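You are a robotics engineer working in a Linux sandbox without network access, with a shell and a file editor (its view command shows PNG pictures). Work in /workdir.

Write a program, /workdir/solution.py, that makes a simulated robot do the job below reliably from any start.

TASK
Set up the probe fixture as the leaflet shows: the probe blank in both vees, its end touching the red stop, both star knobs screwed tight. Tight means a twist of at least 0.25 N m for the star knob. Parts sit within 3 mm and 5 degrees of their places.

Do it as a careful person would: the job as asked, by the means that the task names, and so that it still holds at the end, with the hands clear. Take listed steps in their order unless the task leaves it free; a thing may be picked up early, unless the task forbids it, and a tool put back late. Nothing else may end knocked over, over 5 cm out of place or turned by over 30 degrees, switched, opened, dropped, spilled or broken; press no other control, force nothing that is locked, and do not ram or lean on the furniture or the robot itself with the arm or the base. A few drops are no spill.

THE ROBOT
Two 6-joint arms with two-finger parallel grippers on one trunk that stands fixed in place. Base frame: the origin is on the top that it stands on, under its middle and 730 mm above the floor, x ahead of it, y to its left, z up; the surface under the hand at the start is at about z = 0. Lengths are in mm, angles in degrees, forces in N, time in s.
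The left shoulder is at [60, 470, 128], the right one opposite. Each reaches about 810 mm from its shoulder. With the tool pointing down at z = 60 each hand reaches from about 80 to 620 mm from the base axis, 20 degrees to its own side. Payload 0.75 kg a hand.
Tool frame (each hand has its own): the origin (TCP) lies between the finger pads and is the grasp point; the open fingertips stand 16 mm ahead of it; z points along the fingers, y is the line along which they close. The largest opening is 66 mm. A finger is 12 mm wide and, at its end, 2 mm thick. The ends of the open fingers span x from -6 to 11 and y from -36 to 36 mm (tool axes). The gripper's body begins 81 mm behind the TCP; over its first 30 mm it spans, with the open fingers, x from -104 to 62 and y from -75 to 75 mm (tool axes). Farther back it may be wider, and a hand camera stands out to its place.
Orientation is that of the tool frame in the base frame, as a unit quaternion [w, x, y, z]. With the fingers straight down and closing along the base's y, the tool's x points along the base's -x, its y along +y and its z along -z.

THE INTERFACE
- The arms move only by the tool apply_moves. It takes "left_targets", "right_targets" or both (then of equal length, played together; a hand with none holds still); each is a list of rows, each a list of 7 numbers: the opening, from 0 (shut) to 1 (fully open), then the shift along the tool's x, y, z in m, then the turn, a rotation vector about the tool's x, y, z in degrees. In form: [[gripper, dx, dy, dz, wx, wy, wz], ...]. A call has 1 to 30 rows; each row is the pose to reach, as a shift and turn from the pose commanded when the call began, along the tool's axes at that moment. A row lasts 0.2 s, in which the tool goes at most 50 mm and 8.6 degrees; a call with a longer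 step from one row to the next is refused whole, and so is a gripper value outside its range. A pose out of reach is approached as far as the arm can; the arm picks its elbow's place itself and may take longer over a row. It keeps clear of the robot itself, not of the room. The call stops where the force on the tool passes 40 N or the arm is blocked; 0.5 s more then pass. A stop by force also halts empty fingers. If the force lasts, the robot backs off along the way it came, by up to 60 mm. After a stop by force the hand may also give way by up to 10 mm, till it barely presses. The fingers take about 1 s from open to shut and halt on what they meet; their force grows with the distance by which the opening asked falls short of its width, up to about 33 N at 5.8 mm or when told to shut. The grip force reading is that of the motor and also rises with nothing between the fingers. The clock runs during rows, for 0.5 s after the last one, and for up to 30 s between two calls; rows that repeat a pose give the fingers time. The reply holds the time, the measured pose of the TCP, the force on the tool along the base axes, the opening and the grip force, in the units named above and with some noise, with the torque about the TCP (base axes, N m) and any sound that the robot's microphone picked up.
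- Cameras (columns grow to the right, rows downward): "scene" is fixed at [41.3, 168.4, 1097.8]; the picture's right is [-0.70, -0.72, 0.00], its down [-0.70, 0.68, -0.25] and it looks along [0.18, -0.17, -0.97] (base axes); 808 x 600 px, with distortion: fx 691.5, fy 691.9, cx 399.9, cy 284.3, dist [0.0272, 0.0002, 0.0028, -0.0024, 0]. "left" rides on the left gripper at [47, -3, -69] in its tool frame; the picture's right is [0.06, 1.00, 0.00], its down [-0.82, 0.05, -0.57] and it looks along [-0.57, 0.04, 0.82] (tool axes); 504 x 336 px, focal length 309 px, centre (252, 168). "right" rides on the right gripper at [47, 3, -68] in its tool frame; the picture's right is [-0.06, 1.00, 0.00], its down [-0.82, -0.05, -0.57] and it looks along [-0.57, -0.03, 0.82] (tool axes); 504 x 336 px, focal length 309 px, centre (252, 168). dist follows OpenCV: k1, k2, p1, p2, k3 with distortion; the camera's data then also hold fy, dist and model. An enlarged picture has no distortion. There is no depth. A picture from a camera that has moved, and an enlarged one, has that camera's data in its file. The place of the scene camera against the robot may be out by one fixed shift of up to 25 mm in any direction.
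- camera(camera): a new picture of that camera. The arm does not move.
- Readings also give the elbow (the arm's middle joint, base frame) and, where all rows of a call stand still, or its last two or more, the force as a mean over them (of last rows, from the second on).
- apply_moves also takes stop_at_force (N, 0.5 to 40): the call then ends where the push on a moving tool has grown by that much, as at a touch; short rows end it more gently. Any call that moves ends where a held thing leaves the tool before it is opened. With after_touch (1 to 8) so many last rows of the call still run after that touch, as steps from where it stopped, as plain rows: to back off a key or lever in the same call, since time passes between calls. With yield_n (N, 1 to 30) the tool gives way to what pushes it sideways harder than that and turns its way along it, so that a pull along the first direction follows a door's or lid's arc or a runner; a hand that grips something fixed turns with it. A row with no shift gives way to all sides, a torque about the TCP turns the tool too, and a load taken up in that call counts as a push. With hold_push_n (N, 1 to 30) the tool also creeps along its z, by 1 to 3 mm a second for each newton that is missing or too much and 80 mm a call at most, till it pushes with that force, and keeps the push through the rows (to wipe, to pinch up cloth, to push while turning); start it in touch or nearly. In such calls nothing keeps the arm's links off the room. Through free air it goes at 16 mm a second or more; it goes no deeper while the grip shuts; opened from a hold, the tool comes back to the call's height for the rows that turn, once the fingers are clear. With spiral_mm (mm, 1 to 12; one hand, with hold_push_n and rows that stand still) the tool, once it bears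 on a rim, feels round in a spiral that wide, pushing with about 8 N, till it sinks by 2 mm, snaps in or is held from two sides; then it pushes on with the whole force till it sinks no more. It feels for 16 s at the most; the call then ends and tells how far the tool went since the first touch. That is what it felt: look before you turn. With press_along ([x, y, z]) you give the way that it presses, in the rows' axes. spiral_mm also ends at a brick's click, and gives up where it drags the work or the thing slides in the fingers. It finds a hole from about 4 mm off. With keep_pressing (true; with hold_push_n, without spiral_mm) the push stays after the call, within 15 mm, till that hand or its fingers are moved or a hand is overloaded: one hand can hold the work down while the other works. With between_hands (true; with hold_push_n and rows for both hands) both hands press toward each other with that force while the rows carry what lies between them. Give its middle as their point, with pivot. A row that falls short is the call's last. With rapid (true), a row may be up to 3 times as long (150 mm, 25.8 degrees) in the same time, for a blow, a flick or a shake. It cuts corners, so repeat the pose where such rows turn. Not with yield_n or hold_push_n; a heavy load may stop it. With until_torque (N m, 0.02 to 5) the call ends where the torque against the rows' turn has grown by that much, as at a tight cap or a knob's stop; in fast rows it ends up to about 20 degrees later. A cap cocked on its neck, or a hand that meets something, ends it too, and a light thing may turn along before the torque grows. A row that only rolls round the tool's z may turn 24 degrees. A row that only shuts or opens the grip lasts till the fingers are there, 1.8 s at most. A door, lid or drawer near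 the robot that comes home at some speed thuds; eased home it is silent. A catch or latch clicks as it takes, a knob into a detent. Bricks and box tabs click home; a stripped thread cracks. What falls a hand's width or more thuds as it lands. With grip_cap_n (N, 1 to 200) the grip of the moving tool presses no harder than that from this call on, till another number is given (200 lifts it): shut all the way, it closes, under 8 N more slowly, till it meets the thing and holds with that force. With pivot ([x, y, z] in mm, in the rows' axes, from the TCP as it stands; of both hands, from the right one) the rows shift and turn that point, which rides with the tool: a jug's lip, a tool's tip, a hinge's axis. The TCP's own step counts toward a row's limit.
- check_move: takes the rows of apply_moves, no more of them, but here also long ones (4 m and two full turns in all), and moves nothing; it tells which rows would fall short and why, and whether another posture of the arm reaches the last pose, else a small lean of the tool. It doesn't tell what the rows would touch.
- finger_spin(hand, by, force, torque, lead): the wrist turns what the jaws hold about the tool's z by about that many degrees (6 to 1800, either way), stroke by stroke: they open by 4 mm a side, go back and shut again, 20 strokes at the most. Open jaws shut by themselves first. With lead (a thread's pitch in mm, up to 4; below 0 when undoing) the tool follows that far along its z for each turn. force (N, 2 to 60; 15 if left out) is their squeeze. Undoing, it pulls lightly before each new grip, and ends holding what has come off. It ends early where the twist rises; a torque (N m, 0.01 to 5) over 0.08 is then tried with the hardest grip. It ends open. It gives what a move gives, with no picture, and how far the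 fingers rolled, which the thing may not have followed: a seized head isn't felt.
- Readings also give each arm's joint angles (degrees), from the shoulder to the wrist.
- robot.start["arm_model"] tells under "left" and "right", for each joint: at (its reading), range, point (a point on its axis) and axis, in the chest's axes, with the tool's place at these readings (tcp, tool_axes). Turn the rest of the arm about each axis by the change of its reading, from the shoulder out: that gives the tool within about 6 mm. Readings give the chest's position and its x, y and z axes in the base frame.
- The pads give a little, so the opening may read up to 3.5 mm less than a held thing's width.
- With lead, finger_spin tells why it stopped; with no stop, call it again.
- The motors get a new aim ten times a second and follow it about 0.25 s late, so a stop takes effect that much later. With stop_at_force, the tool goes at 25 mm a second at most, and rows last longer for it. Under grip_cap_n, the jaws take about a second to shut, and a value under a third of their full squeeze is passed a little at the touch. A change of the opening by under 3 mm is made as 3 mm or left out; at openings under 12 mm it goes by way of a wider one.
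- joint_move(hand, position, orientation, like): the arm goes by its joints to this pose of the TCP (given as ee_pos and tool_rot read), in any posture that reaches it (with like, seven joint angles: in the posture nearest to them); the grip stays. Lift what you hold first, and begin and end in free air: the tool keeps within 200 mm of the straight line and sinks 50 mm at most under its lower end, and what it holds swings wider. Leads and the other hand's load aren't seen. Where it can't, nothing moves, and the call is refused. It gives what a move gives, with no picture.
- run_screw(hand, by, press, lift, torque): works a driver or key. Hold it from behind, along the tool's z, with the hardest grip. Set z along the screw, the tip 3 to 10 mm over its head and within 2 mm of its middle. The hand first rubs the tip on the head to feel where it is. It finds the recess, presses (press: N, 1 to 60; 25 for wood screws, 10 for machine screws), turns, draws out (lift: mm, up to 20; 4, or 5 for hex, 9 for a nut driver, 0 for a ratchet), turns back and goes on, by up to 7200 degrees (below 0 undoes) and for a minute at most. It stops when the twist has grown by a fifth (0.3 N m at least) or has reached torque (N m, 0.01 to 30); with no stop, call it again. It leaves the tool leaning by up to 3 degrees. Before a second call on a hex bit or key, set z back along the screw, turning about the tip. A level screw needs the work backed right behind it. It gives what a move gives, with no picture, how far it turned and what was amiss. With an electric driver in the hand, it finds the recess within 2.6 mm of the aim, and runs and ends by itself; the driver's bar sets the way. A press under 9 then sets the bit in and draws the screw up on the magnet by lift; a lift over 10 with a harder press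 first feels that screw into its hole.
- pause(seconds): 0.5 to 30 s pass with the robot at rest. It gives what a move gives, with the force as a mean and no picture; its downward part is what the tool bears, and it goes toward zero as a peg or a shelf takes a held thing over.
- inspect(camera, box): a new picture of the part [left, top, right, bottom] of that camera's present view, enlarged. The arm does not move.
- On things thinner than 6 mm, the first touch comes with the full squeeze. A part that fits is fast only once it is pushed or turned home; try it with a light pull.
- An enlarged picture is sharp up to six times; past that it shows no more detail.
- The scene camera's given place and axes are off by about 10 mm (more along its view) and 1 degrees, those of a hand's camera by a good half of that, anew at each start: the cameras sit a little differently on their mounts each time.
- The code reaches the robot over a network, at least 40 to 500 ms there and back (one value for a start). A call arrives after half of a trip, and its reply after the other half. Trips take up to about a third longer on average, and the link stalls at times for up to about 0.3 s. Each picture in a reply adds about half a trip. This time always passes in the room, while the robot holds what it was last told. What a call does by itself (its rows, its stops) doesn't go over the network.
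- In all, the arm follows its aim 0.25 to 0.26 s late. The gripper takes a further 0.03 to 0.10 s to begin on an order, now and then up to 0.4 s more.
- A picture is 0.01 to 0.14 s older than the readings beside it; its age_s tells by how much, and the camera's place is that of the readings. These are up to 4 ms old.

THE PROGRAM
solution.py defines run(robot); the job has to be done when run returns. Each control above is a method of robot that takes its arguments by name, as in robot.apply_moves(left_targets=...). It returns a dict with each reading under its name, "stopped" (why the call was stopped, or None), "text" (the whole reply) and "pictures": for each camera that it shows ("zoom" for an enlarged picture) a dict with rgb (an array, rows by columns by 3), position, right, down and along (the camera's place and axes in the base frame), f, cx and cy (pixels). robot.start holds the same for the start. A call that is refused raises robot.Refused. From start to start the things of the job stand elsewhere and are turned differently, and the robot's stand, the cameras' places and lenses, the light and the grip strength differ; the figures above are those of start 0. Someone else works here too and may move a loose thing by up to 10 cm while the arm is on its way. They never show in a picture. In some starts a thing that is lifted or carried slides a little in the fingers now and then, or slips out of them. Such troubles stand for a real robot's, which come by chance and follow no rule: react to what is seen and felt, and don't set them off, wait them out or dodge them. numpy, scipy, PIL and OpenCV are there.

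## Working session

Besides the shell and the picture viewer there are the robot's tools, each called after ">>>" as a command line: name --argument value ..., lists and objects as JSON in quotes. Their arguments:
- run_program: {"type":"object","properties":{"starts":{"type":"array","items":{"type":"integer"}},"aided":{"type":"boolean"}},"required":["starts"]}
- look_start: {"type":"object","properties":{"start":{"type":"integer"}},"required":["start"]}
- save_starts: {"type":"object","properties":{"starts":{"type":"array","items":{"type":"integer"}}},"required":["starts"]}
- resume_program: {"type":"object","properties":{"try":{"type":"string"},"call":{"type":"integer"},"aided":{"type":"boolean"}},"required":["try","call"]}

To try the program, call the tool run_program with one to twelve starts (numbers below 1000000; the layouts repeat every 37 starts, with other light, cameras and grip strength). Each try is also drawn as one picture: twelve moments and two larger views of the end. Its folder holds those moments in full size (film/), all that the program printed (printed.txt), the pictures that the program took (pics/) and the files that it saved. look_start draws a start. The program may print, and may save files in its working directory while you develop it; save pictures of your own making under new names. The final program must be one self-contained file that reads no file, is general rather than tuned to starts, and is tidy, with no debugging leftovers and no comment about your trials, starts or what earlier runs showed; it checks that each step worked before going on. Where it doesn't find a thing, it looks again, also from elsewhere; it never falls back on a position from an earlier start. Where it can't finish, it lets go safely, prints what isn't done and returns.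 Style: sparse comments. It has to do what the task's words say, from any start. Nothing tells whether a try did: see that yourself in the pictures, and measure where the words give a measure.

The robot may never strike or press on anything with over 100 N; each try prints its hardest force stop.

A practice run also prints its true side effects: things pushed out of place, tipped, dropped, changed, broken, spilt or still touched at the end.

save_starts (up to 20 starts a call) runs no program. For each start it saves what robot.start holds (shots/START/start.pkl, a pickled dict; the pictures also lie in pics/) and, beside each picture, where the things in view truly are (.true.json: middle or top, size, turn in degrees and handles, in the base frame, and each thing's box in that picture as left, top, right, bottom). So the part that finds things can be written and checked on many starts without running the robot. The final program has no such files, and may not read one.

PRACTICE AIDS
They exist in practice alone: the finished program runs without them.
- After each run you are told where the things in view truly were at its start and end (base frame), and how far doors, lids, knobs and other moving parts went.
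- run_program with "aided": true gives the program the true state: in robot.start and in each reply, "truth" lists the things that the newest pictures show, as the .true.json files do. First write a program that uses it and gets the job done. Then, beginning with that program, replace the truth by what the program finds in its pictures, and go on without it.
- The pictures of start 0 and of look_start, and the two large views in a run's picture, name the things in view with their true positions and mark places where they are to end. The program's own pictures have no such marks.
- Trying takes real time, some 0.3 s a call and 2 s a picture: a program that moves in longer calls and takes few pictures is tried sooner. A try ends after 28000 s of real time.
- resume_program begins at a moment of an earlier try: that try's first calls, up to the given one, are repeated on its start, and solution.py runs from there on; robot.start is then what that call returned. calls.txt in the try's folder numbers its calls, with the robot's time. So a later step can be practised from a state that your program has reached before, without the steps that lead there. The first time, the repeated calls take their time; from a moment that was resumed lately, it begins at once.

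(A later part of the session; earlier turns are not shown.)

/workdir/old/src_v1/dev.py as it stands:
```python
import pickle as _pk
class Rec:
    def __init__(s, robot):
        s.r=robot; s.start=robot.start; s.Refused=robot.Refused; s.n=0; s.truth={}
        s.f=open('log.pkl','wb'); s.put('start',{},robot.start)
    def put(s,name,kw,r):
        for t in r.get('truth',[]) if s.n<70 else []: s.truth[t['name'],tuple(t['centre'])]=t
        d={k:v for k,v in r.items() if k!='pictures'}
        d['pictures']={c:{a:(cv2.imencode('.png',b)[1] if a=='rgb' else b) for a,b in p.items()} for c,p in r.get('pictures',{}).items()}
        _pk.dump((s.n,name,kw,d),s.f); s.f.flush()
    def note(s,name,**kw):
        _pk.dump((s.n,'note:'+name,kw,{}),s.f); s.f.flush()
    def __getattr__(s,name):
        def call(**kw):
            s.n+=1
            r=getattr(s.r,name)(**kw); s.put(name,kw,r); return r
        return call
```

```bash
            self.calibration.settle(views, (40, 25, 14, 8, 4, 3), [board])
            log('board', board.place, board.agreement(views))  #D
            if board.agreement(views) > 0.5:
                self.boards.append(board)
                return views
            self.calibration.forget(views)
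            arm.rig.set_errors(0 * arm.rig.errors)
        raise Unfinished(f"the {arm.side} board of parts was not found")

    def find_plate(self, views):
        """Finds the plate anew; what is fitted to it moves along."""
        old, plate, terrain = self.plate, plate_mark(), self.terrain()
        if old is None:
            plate.search(views, (150, 470), (-200, 220), range(0, 180, 4))
        else:
            plate.search(views, old.place[0] + [-120, 120], old.place[1] + [-120, 120], old.place[2] + np.arange(-60, 61, 4))
        self.calibration.settle(views, (20, 10, 6), [plate])
        if old is None:
            shades = []
            for _ in range(2):
                plate.place[2] += 180
                holes = apply(plate.T, np.c_[HOLES, np.full(len(HOLES), PLATE_TOP - 1)])
                shades.append(np.mean(np.concatenate([view.tones(view.project(holes))[view.clear(view.project(holes)), 0] for view in views])))
            plate.place[2] += 180 * (shades[0] < shades[1])
        self.calibration.settle(views, (4, 3, 2), [plate])
        log('plate', plate.place, plate.agreement(views))  #D
        if plate.agreement(views) < 0.4:
            self.calibration.sightings = {key: seen for key, seen in self.calibration.sightings.items() if key[1] is not plate}
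            return False
        for part in self.parts:
            if part.seat is not None:
                part.T = plate.T @ inv(old.T) @ part.T
        self.plate = plate
        self.rebuild()
        return True

    def check_plate(self, arm, view):
        """Ties the arm to the plate by one more picture; tells whether the plate was where it had been."""
        cover = self.terrain().hides
        log('  plate agreement %.2f' % self.plate.agreement([view], cover))  #D
        if self.plate.agreement([view], cover) > 0.45:
            self.calibration.measure([view], 2, [self.plate], cover)
            self.calibration.solve(0.5, 1)
            return True
        for distance in (230, 290):
            views = self.circle(arm, self.plate.T[:3, 3] + PLATE_TOP * UP, distance, 4)
            if self.plate.agreement(views, cover) > 0.6:
                self.calibration.settle(views + [view], (4, 2), [self.plate], cover)
                return False
            if self.find_plate(views):
                return False
        raise Unfinished("the plate was lost from sight")

    def find_fingers(self, arm):
        for point in [self.plate.T[:3, 3]] + [board.T[:3, 3] for board in self.boards if board.name == arm.side] * 2:
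            views = self.circle(arm, point + PLATE_TOP * UP, 190, 3)
            self.calibration.settle(views, (4, 2), self.boards + [self.plate], self.terrain().hides)
            shots = views[-1:]
            for width in (36, 10):
                arm.open_to(width)
                arm.send([arm.aim])
                shots.append(arm.look())
            misfit = arm.rig.locate_fingers(shots + [arm.look(apply(arm.pose, FINGERTIP), 30)])
            log('fingers', misfit, (arm.rig.bracket @ inv(arm.rig.mount))[:3, 3])  #D
            if misfit < 0.7:
                return views
        raise Unfinished(f"the {arm.side} camera did not show its fingers clearly")

    def survey(self):
        for arm in self.arms[::-1]:
            arm.rebase()
            self.park(arm)
        sweeps = {arm.side: self.find_board(arm) for arm in self.arms}
        views = sweeps["left"] + sweeps["right"]
        for arm in self.arms:
            if self.find_plate(views):
                break
            views += self.sweep(arm, 25)
        if not self.plate:
            raise Unfinished("the plate was not found")
        self.calibration.settle(views, (3, 2), self.boards + [self.plate])
        self.mat = ground_map(views, is_mat)
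        self.leaflets = [find_leaflet(self.bare, ground_map(views, is_paper), self.mat)]
        self.rebuild()
        for arm in self.arms[::-1]:
            self.find_fingers(arm)
        for view in views:
            view.refresh()
        X = self.bare.grid()
        for kind in EASIEST_FIRST:
            half = (X[..., 1] * (1 if kind.side == "left" else -1) > 30) & (self.mat < 0.85) & (self.bare.floor < PLATE_TOP)
            self.spot(kind, sweeps[kind.side], X[half], len(kind.seats))
        for view in views:
            view.gaps = view.plain = None

    def spot(self, kind, views, ground, count):
        """Notes the parts of a kind that some wide pictures suggest."""
        ground = ground[(ground[:, 0] > 50) & (ground[:, 0] < 610) & (np.abs(ground[:, 1]) < 530)]
        found = Search(kind, views, self.terrain(), 0.35).find(ground, 14000)
        known = [part.centre for part in self.parts if part.score >= SURE]
        found = [part for part in found if part.score > LIKELY / 2 and all(np.linalg.norm(part.centre - c) > 7 for c in known)][:count + 2]
        log('spot', kind.name, [(part.centre.round().tolist(), round(angle_between(part.T[:3, 2], UP)), round(part.score, 2), truth_gap(self, part)) for part in found])  #D
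        for part in found[count:]:
            part.score = min(part.score, SURE - 0.01)
        self.parts += found

    def around(self, point, radius):
        X = self.bare.grid()
        return X[np.linalg.norm((X - point)[..., :2], axis=-1) < radius]

    def examine(self, part):
        """Looks closely at a part; tells whether it is there, and if so leaves it measured."""
        kind, arm = part.kind, self.nearest_arm(part.centre)
        points = apply(part.T, [(0, 0, 25), (0, 0, 174)]) if kind is BLANK else [part.centre]
        views = [view for point in points for view in self.circle(arm, point, 150, 2, min(2 * kind.shape.radius + 40, 120))]
        for more in (True, False):
            search = Search(kind, views, self.terrain(part))
            best = max(search.find(self.around(part.centre, 16), 4000, [part.T]), key=lambda found: found.evidence)
            best = search.judged(fitted(kind, best.T, views, search.terrain))
            log('examine', kind.name, best.centre, 'moved', best.centre - part.centre, 'tilt %.0f score %.2f' % (angle_between(best.T[:3, 2], UP), best.score), truth_gap(self, best))  #D
            note('fit', kind=kind.name, T=best.T, cams=[view.T for view in views])  #D
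            if not more or best.score < LIKELY / 2 or best.score > 0.55 and best.T[2, 2] > 0.999:
                break
            views += self.circle(arm, best.centre, 140, 1, min(2 * kind.shape.radius + 30, 120), views)
        if best.score >= SURE:
            part.T, part.score, part.views = best.T, best.score, views
        return best.score >= SURE

    def locate(self, kind):
        """A loose part of a kind, measured; the search widens from where one was last seen to the whole table."""
        sweeps = sorted(self.arms, key=lambda arm: arm.side != kind.side) * 2
        for _ in range(30):
            loose = [part for part in self.parts if part.kind is kind and part.seat is None]
            if loose:
                part = max(loose, key=lambda part: part.score + bool(part.views) + part.handled)
                if part.views or self.examine(part):
                    return part
                self.parts.remove(part)
                if part.score >= SURE:
                    views = self.circle(self.nearest_arm(part.centre), part.centre, 250, 5)
                    self.spot(kind, views, self.around(part.centre, 135), 1)
            elif sweeps:
                self.spot(kind, self.sweep(sweeps.pop(0), 25), self.bare.grid().reshape(-1, 3), 1)
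            else:
                break
        raise Unfinished(f"a {kind.name} was not found")
E
cat > src/j_job.py <<'E'


STOP_SHORT, KNOB_PITCH, KNOB_TORQUE = 4.0, 1.25, 0.4


class Load:
    """A part in the fingers: its pose in tool axes, and the likeness by which the grasp was planned."""

    def __init__(self, part, T, likeness, width):
        self.part, self.kind, self.T, self.likeness, self.width = part, part.kind, T, likeness, width

    @property
    def holds(self):
        return inv(self.T @ self.likeness)[None], np.array([self.width]), np.zeros(1)


class Job(Scene):
    def gauge(self, arm):
        """Measures the part in the fingers, where it may have slid."""
        load, shape = arm.held, arm.held.kind.shape
        if arm.width < load.width - 5:
            raise Mishap(f"the {load.kind.name} left the fingers")
        view = arm.look(apply(arm.pose @ load.T, shape.centre), min(2.2 * shape.radius + 10, 100))
        view.set_pose(arm.rig.mount)
        prior = information(0.7, 1.5, 0.7, 1.2, 0.4, 1.2)
        poses = [fit_pose(shape, load.T, [view], (2, 1.2, 0.8, 0.5), prior)]
        search, spread = Search(load.kind, [view]), np.array([0, 1, 0, 1, 0, 1])
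        d = self.random.normal(0, [1, 14, 1, 4, 1, 4], (1500, 6)) * spread
        R, p = search.as_guesses(load.T)
        poses += [fit_pose(shape, T, [view], (1, 0.6), prior) for T in search.refine(turns(d[:, :3]) @ R, p + d[:, 3:], 10, spread)]
        shares = np.array([support(shape, T, [view])[0] for T in poses])
        best = (shares - 0.1 * (np.arange(len(poses)) > 0)).argmax()
        log('  gauge', best, shares, apply(poses[best], load.kind.point) - apply(load.T, load.kind.point), rotvec(poses[best][:3, :3] @ load.T[:3, :3].T), 'w %.1f' % arm.width)  #D
        note('fit', kind=load.kind.name, T=poses[best], cams=[view.T])  #D
        if shares[best] > 0.25:
            load.T = poses[best]
        elif arm.width < max(load.width - 4, 0.8):
            raise Mishap(f"the {load.kind.name} is not in the fingers")

    def reach_for(self, arm, part, tool, width):
        """Brings the open fingers round a part."""
        kind, terrain, grasp = part.kind, self.terrain(part), inv(part.T) @ tool
        if not arm.reaches(shifted(tool, 40 * retreat(tool)), tool):
            part.banned.append((arm, tool))
            raise Mishap(f"the {kind.name} is out of reach that way")
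        arm.grip = min(opening_for(terrain, tool, width) / FULL_WIDTH, 1)
        self.travel(arm, shifted(tool, 40 * retreat(tool)))
        for height in (40, 14):
            view = arm.look(part.centre, min(2 * kind.shape.radius + 20, 110))
            views, part.views = part.views + [view], []
            T = fitted(kind, part.T, views, terrain)
            share = support(kind.shape, T, [view], terrain.hides)[0]
            log('  near', height, apply(T, kind.shape.centre) - part.centre, 'share %.2f' % share)  #D
            note('fit', kind=kind.name, T=T, cams=[view.T])  #D
            if share < 0.25 and height == 40:
                raise Mishap(f"the {kind.name} is no longer where it was")
            part.T, part.views = T, views
            tool = part.T @ grasp
            if height == 40:
                arm.place(shifted(tool, 24 * retreat(tool)), pace=12)
                arm.place(shifted(tool, 14 * retreat(tool)))
        arm.place(shifted(tool, 5 * retreat(tool)), free=False)
        error = arm.place(tool, free=False)
        log('  at grasp', error, 'opening %.0f' % (arm.grip * 66))  #D
        part.views = []
        if error[2] > 2.5:
            part.banned.append((arm, tool))
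            raise Mishap(f"the fingers met something beside the {kind.name}")

    def pick(self, arm, part, grasp, tool):
        kind, width = part.kind, part.kind.widths[grasp]
        likeness = inv(part.T) @ tool @ inv(kind.grasps[grasp])
        part.handled = True
        self.reach_for(arm, part, tool, width)
        arm.open_to(0)
        T = inv(arm.pose) @ part.T
        pinch, across = apply(T @ likeness, kind.pinches[grasp]), (T @ likeness @ kind.grasps[grasp])[:3, 1]
        log('  shut w %.1f' % arm.width, 'off %.1f' % pinch[1], np.degrees(np.cross(across, [0, 1, 0])))  #D
        if not width - 5 < arm.width < width + 3:
            part.banned.append((arm, tool))
            raise Mishap(f"the fingers did not close on the {kind.name} as they should")
        arm.held = Load(part, nudged(T, np.r_[np.degrees(np.cross(across, [0, 1, 0])), 0, -pinch[1], 0], pinch), likeness, width)
        arm.gain = np.maximum(arm.gain, 0.6)
        arm.slide(shifted(arm.pose, 50 * UP), 12)
        self.gauge(arm)

    def release(self, arm):
        """Opens just wide enough and draws the fingers up."""
        load = arm.held
        load.part.T, arm.held = arm.pose @ load.T, None
        arm.open_to(opening_for(self.terrain(load.part), arm.pose, load.width))
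        arm.gain = np.maximum(arm.gain, 0.6)
        arm.slide(shifted(arm.pose, 45 * retreat(arm.pose)), 12)

    def hover(self, arm, goal, rise):
        """Carries the load to above a goal; returns the likeness of the goal that suits the arm."""
        load = arm.held
        for _ in range(4):
            station = Station([arm], self.terrain(), load.part, goal, load.holds)
            tool = station.tools[0, 0]
            if not np.isfinite(station.costs[0, 0]):
                break
            if arm.reaches(shifted(tool, rise * UP), tool):
                self.travel(arm, shifted(tool, rise * UP))
                return inv(goal) @ tool @ load.T
            load.part.banned.append((arm, tool))
        raise Mishap(f"the {load.kind.name} cannot be put down as it is held")

    def set_down(self, arm, goal):
        goal = goal @ self.hover(arm, goal, 25)
        self.gauge(arm)
        tool, point = goal @ inv(arm.held.T), apply(arm.held.T, arm.held.kind.shape.centre)
        for height in (12, 4):
            arm.place(shifted(tool, height * UP), point)
        error = arm.place(shifted(tool, -0.6 * UP), point, 3, False)
        log('  set down', error)  #D
        self.release(arm)

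    def insert(self, arm, seat):
        """Lowers the load onto its mate, feeling round for it where it does not go in."""
        load, kind = arm.held, arm.held.kind
        for _ in range(3):
            likeness = self.hover(arm, self.plate.T @ seat, kind.entry + 20)
            if self.check_plate(arm, arm.look()):
                break
        else:
            likeness = self.hover(arm, self.plate.T @ seat, kind.entry + 20)
        goal = self.plate.T @ seat @ likeness
        for k, offset in enumerate([np.zeros(3)] * 2 + [2 * heading(a) for a in (0, 180, 60, 240, 120, 300)]):
            if k < 2 or k % 2 == 0:
                self.gauge(arm)
            tool, point = shifted(goal, offset) @ inv(load.T), apply(load.T, kind.point)
            for _ in range(3):
                arm.place(shifted(tool, (kind.entry + 10) * UP), point)
                error = arm.place(shifted(tool, (kind.entry + 3) * UP), point)
                log('  over', error)  #D
                if np.hypot(*error[:2]) < 0.8:
                    break
            snap(arm, apply(arm.pose, point), kind, arm.pose @ load.T)  #D
            error = arm.place(shifted(tool, max(kind.entry - 4, 0) * UP), point, 3, False)
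            log('  in', k, error, arm.reply[arm.side + '_ft_force'])  #D
            if error[2] < 2:
                break
            arm.slide(shifted(arm.pose, 16 * UP), 8)
        else:
            raise Mishap(f"the {kind.name} would not go in")
        for turn in (0, 2.5, -2.5, 5, -5):
            tool = nudged(shifted(goal, offset), np.r_[turn * UP, 0, 0, 0], apply(goal, kind.point)) @ inv(load.T)
            for height in (10, 5, -1):
                if apply(arm.pose, point)[2] - apply(tool, point)[2] > height + 2.5 or height < 0:
                    error = arm.place(shifted(tool, height * UP), point, 5, False)
                    log('  down', turn, height, error, arm.reply[arm.side + '_ft_force'])  #D
                    if error[2] > 2.8:
                        break
            if error[2] <= 2.8:
                break
            arm.place(shifted(arm.pose, 3 * UP), point, 3, False)
        if kind is BLANK:
            self.push_to_stop(arm, STOP_SHORT)
        self.release(arm)

    def push_to_stop(self, arm, gap):
        start, way = arm.pose, self.plate.T[:3, 0]
        error = arm.place(shifted(start, (gap + 3) * way + 0.3 * UP), pace=2, free=False)
        log('  pushed', error @ way, error, arm.reply[arm.side + '_ft_force'])  #D

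    def measure_seated(self, arm, part, seat):
        """Looks at a part on its mate; returns how high over its seat it stands, or None if it is not there."""
        kind, terrain, span = part.kind, self.terrain(part), min(2 * part.kind.shape.radius + 25, 110)
        goal = self.plate.T @ seat
        goal = goal @ min(kind.likenesses, key=lambda L: np.linalg.norm(goal @ L - part.T)) if kind is not KNOB else frame(part.T[:3, :3], goal[:3, 3])
        views = [arm.look(apply(goal, kind.shape.centre), span)]
        for _ in range(2):
            views += self.circle(arm, apply(goal, kind.shape.centre), 140, 1, span, views)
            spins = spun(42)[:6] if kind is KNOB else [frame()]
            trials = [shifted(goal @ L, height * UP) for height in np.arange(0, kind.entry + 10 * (kind is KNOB) + 1, 2.0) for L in spins]
            trials.sort(key=lambda T: -support(kind.shape, T, views, terrain.hides)[0])
            trials = [fit_pose(kind.shape, T, views, (1.5, 1, 0.6), information(1, 1, 3, 1, 1, 1.5), terrain.hides) for T in trials[:5] + [goal]]
            shares = [support(kind.shape, T, views, terrain.hides)[0] for T in trials]
            T = trials[int(np.argmax(shares))]
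            off, tilt = apply(T, kind.point) - apply(goal, kind.point), np.linalg.norm(rotvec(T[:3, :3] @ goal[:3, :3].T)[:2])
            log('  seated', kind.name, off, 'tilt %.1f' % tilt, np.array(shares))  #D
            note('fit', kind=kind.name, T=T, cams=[view.T for view in views])  #D
            if max(shares) > 0.35:
                part.T, part.views = T, views
                return max(off[2], np.hypot(*off[:2]) - 1.5 - 4 * (kind is BLANK), tilt - 2.5)
        part.views = []
        return None

    def recover(self, arm):
        """Sets down what the arm still holds and lifts it clear."""
        for _ in range(3):
            with contextlib.suppress(Mishap):
                load = arm.held
                if load and arm.width > max(load.width - 5, 0.8):
                    arm.slide(shifted(arm.pose, 35 * UP), 10, False)
                    self.gauge(arm)
                    stations = relay_stations([arm], self.terrain(), self.mat, load.part, load.holds)
                    self.set_down(arm, min(stations, key=lambda station: station.costs[0, 0] + station.toll).T)
                break
        if arm.held:
            part, T, arm.held = arm.held.part, arm.pose @ arm.held.T, None
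            part.T = shifted(T, (self.bare.floor[self.bare.cells(T[:3, 3])] - part.kind.lowest(T)) * UP)
        with contextlib.suppress(Mishap):
            if arm.grip == 0:
                arm.open_to(arm.width + 12)
            if apply(arm.pose, FINGERTIP)[2] < 100:
                arm.slide(shifted(arm.pose, 40 * retreat(arm.pose)), 12, False)

    def install(self, kind, seat):
        aim = shifted(seat, [-STOP_SHORT * (kind is BLANK), 0, 0])
        for _ in range(12):
            try:
                part = self.locate(kind)
                goal = self.plate.T @ aim
                arm, grasp, tool, target = plan_transfer(self.arms, self.terrain(part), self.mat, part, goal)
                self.pick(arm, part, grasp, tool)
                if target is not goal:
                    self.set_down(arm, target)
                    continue
                self.insert(arm, aim)
                height = self.measure_seated(arm, part, seat)
                if height is not None and height < (4 if kind is KNOB else 1.6):
                    part.seat, part.views, part.banned = seat, [], []
                    return part
            except Mishap as mishap:
                log('MISHAP', mishap)  #D
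                for part in self.parts:
                    part.views, part.handled = [], part.handled and "no way" not in str(mishap)
                if self.busy:
                    self.recover(self.busy)
        raise Unfinished(f"a {kind.name} could not be put in its place")

    def gap_to_stop(self, blank):
        stop = next(part for part in self.parts if part.kind is STOP and part.seat is not None)
        point = apply(self.plate.T @ blank.seat, [0, 0, 199])
        views = self.circle(self.nearest_arm(point), point, 130, 2, 36)
        stop.T = fit_pose(STOP.shape, stop.T, views, (1, 0.6, 0.4), information(0.5, 0.5, 1, 1, 1, 0.5), self.terrain(stop).hides)
        ends = []
        for short in np.arange(0, 6):
            T = shifted(self.plate.T @ blank.seat, -short * self.plate.T[:3, 0])
            T = fit_pose(BLANK.shape, T, views, (1, 0.6, 0.4), information(0.2, 0.2, 0.2, 1, 1, 0.5), self.terrain(blank).hides)
            ends.append((support(BLANK_END, T, views)[0], np.linalg.norm((apply(T, [0, 0, 199]) - apply(stop.T, [0, 0, 33]))[:2]) - 9.95))
        log('gap', np.array(ends).T)  #D
        note('fit', kind=BLANK.name, T=T, cams=[view.T for view in views])  #D
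        return max(ends)[1]

    def tighten(self, knob):
        seat = shifted(knob.seat, (KNOB_SEAT - THREAD_START) * UP)
        for _ in range(4):
            try:
                terrain, best = self.terrain(knob), (np.inf,)
                for arm in self.arms:
                    out = azimuth(knob.centre - arm.chain.shoulder)
                    for lean in (0, 3, 6):
                        axes = [rot(-lean * heading(out + 90)) @ tool_axes(out + yaw) for yaw in range(0, 360, 15)]
                        tools = np.array([frame(R, apply(knob.T, [0, 0, 13]) - 16 * R[:, 2]) for R in axes])
                        crowding = np.minimum(crowding_cost(terrain, shifted(tools, -8 * UP), np.full(len(tools), 50.0)), 10)
                        cost = posture_cost(arm, tools) + ndimage.uniform_filter1d(crowding, 13, mode="wrap") + lean / 2
                        cost += (arm.rig.rough_joints(tools)[:, 5] / 120) ** 2
                        best = min(best, (cost.min(), arm, tools[cost.argmin()]), key=lambda choice: choice[0])
                if not np.isfinite(best[0]):
                    break
                cost, arm, tool = best
                log('tighten', arm.side, cost, arm.rig.rough_joints(tool))  #D
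                knob.views = knob.views or self.circle(arm, knob.centre, 140, 1, 70)
                self.reach_for(arm, knob, tool, 39)
                for _ in range(4):
                    arm.take(arm.robot.finger_spin(hand=arm.side, by=1800, lead=KNOB_PITCH, torque=KNOB_TORQUE))
                    log('  spin', arm.reply['stopped'], apply(arm.pose, FINGERTIP) - apply(tool, FINGERTIP), arm.q, arm.reply['text'][-260:])  #D
                    if arm.reply["stopped"]:
                        break
                tight = "torque" in (arm.reply["stopped"] or "")
                arm.grip = arm.width / FULL_WIDTH
                arm.open_to(58)
                arm.rebase()
                arm.slide(shifted(arm.pose, 45 * UP), 12)
                height = self.measure_seated(arm, knob, seat)
                if tight and height is not None and height < 1.5:
                    return
            except Mishap as mishap:
                log('MISHAP', mishap)  #D
                self.recover(self.busy)
        raise Unfinished("a star knob could not be screwed tight")


BLANK_END = turned([(2, 196), (2, 199)])


def run(robot):
    robot = Rec(robot)  #D
    job = Job(robot)
    try:
        job.survey()
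        for kind in STEPS:
            for seat in kind.seats:
                part = job.install(kind, seat)
                if kind is BLANK:
                    job.gap_to_stop(part)
                if kind is KNOB:
                    job.tighten(part)
        print("The probe fixture is set up.")
    except Unfinished as reason:
        print(f"Not finished: {reason}.")
    for arm in job.arms:
        with contextlib.suppress(Mishap):
            job.recover(arm)
            job.park(arm)
    finish()  #D
E
cat > src/dev.py <<'E'
import pickle as _pk, sys as _sys
np.set_printoptions(suppress=True,linewidth=250,precision=2)
_R=None
class Rec:
    def __init__(s, robot):
        global _R; _R=s
        s.r=robot; s.start=robot.start; s.Refused=robot.Refused; s.n=0; s.t=0; s.truth={}; s.mis=[]
        s.f=open('log.pkl','wb'); s.txt=open('log.txt','w'); s.put('start',{},robot.start)
    def put(s,name,kw,r):
        s.t=r.get('time_s',s.t)
        for t in r.get('truth',[]): s.truth[t['name'],tuple(t['centre'])]=(s.n,t)
        d={k:v for k,v in r.items() if k not in('pictures','truth')}
        d['pictures']={c:{a:(cv2.imencode('.png',b)[1] if a=='rgb' else b) for a,b in p.items()} for c,p in r.get('pictures',{}).items()}
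        _pk.dump((s.n,name,kw,d),s.f); s.f.flush()
        if r.get('sound') or 'sound' in r.get('text',''): log('SOUND',[l for l in r['text'].split('\n') if 'sound' in l])
    def __getattr__(s,name):
        def call(**kw):
            s.n+=1
            r=getattr(s.r,name)(**kw); s.put(name,kw,r); return r
        return call
def note(name,**kw):
    if _R: _pk.dump((_R.n,'note:'+name,kw,{}),_R.f)
def log(*a):
    if not _R: return print(*a)
    print('%d|%.0f'%(_R.n,_R.t),*a,file=_R.txt,flush=True)
    if a[0]=='MISHAP': _R.mis.append('%d %s'%(_R.n,str(a[1])[:60]))
def snap(arm,point,kind,T): pass
def truth_gap(scene,part):
    pl=[t for n,t in _R.truth.values() if t['name']=='tooling plate'] if _R else []
    if not pl: return ''
    G=scene.plate.T@inv(frame(rot([0,0,pl[-1]['yaw']]),[*pl[-1]['centre'][:2],0]))
    d=[np.linalg.norm(apply(G,t['centre'])-part.centre) for n,t in _R.truth.values() if part.kind.name.split()[-1] in t['name']]
    return 'T%.0f'%min(d or [999])
def finish():
    import resource
    print('t %.0f cpu %.0f MB %d'%(_R.t,time.process_time(),resource.getrusage(0).ru_maxrss/1024),_R.mis[:6])
E
python - <<'E'
s=open('/workdir/src/a_base.py').read()
s=s.replace("import copy\nimport functools\nimport time\n","import contextlib\nimport copy\nimport functools\nimport time  #D\n")
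open('/workdir/src/a_base.py','w').write(s)
s=open('/workdir/src/e_parts.py').read()
s=s.replace("self.seat, self.views, self.banned = None, [], []","self.seat, self.views, self.banned, self.handled = None, [], [], False")
open('/workdir/src/e_parts.py','w').write(s)
s=open('/workdir/src/g_arm.py').read()
s=s.replace("        if free and rest:\n","        note('move', side=self.side, target=path[-1], q=self.q, aim=self.aim, way=ways[-1], free=free and rest, bias=self.bias.copy(), held=self.held and self.held.kind.name, load=self.rig.weight_torques(self.q))  #D\n        if free and rest:\n")
open('/workdir/src/g_arm.py','w').write(s)
E
cat > build.py <<'E'
import glob,sys
parts=[open(f).read() for f in sorted(glob.glob('/workdir/src/[a-k]_*.py'))]
s=''.join(parts)
if 'final' in sys.argv: s=''.join(l for l in s.splitlines(True) if not l.rstrip().endswith('#D'))
else: s+='\n'+open('/workdir/src/dev.py').read()
compile(s,'solution.py','exec'); open('/workdir/solution.py','w').write(s); print(s.count('\n'),'lines')
E
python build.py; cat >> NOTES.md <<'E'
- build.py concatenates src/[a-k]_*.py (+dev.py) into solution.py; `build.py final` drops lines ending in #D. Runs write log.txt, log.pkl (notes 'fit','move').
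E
cat t1.py | head -40
```

```text
1956 lines
import pickle
exec(open('/workdir/solution.py').read())
np.set_printoptions(suppress=True,linewidth=220,precision=2)
class Fake:
    n=0
    def __init__(s,st): s.start=pickle.load(open(f'/workdir/shots/{st}/start.pkl','rb')); s.T={h:read_pose(s.start,h) for h in('left','right')}
    def apply_moves(s,**kw):
        r=dict(s.start); r['stopped']=None; s.n+=1
        for h in s.T:
            if h+'_targets' in kw:
                rows=kw[h+'_targets']; P=[np.eye(4)]+[frame(rot(x[4:]),np.array(x[1:4])*1000) for x in rows]
                for a,b in zip(P,P[1:]): D=inv(a)@b; assert np.linalg.norm(D[:3,3])<50 and np.linalg.norm(rotvec(D[:3,:3]))<8.6
                s.T[h]=s.T[h]@P[-1]; s.rows=len(rows)
            x,y,z,w=Rotation.from_matrix(s.T[h][:3,:3]).as_quat(); r[h+'_tool_rot']=[w,x,y,z]; r[h+'_ee_pos']=s.T[h][:3,3]
        return r
import os; os.chdir('tmp')
R=Fake(26); J=Job(R); J.cal.marks['plate'].place=np.array([334,36,159.]); J.cal.marks['left'].place=np.array([365,315,0.]); J.cal.marks['right'].place=np.array([365,-305,0.])
t0=time.time(); t=J.terrain(); print('terrain',time.time()-t0)
for h,a in J.arms.items():
    J.park(a); sg=np.sign(a.chain.shoulder[1])
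    for x,y,yaw,lean in SURVEY:
        T=frame(tool_axes(yaw*sg,lean),[x,y*sg,200]); c=posture_cost(a,T)
        if np.isfinite(c): J.travel(a,T,t)
        print(h,x,y,c,R.rows,a.error(T))
    t0=time.time()
    for T in viewpoints(a,t,np.array([334,36,20.]),190,3)+viewpoints(a,t,np.array([300,380*sg,20.]),160,2): J.travel(a,T,t); print(T[:3,3],T[:3,:3]@SIGHT_LINE,a.q,R.rows)
    print(time.time()-t0)
for k in STEPS:
    t0=time.time(); goal=J.cal.marks['plate'].T@k.seats[0]
    c=tool_costs(J.arms[k.side],t,(goal@k.likenesses)[None]@k.grasps[:,None],k.widths+8,k.entry+20); print(k.name,c.min(),np.isfinite(c).sum(),time.time()-t0)
```

```bash
cd /workdir && ls && ls src && wc -l src/*.py && cat build.py
```

```text
an1.py
an10.py
an11.py
an12.py
an13.py
an14.py
an15.py
an16.py
an17.py
an18.py
an19.py
an2.py
an20.py
an21.py
an22.py
an23.py
an24.py
an25.py
an26.py
an27.py
an28.py
an29.py
an3.py
an30.py
an31.py
an32.py
an33.py
an34.py
an35.py
an36.py
an37.py
an38.py
an4.py
an5.py
an6.py
an7.py
an8.py
an9.py
build.py
cal1.py
common.py
det0.py
det1.py
dims.py
dims2.py
logs.py
mont.py
old
pics
plot.py
runs
shots
shots.py
solution.py
src
start0
t1.py
tmp
a_base.py
b_sight.py
c_calib.py
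d_shapes.py
dev.py
e_parts.py
f_terrain.py
g_arm.py
h_motion.py
i_scene.py
j_job.py
x_exp1.py
x_exp2.py
x_exp3.py
x_exp4.py
x_exp5.py
x_simplearm.py
   133 src/a_base.py
   199 src/b_sight.py
   258 src/c_calib.py
   158 src/d_shapes.py
    36 src/dev.py
   107 src/e_parts.py
   229 src/f_terrain.py
   123 src/g_arm.py
   178 src/h_motion.py
   225 src/i_scene.py
   309 src/j_job.py
    26 src/x_exp1.py
    38 src/x_exp2.py
   143 src/x_exp3.py
    42 src/x_exp4.py
    26 src/x_exp5.py
    24 src/x_simplearm.py
  2254 total
import glob,sys
parts=[open(f).read() for f in sorted(glob.glob('/workdir/src/[a-k]_*.py'))]
s=''.join(parts)
if 'final' in sys.argv: s=''.join(l for l in s.splitlines(True) if not l.rstrip().endswith('#D'))
else: s+='\n'+open('/workdir/src/dev.py').read()
compile(s,'solution.py','exec'); open('/workdir/solution.py','w').write(s); print(s.count('\n'),'lines')
```

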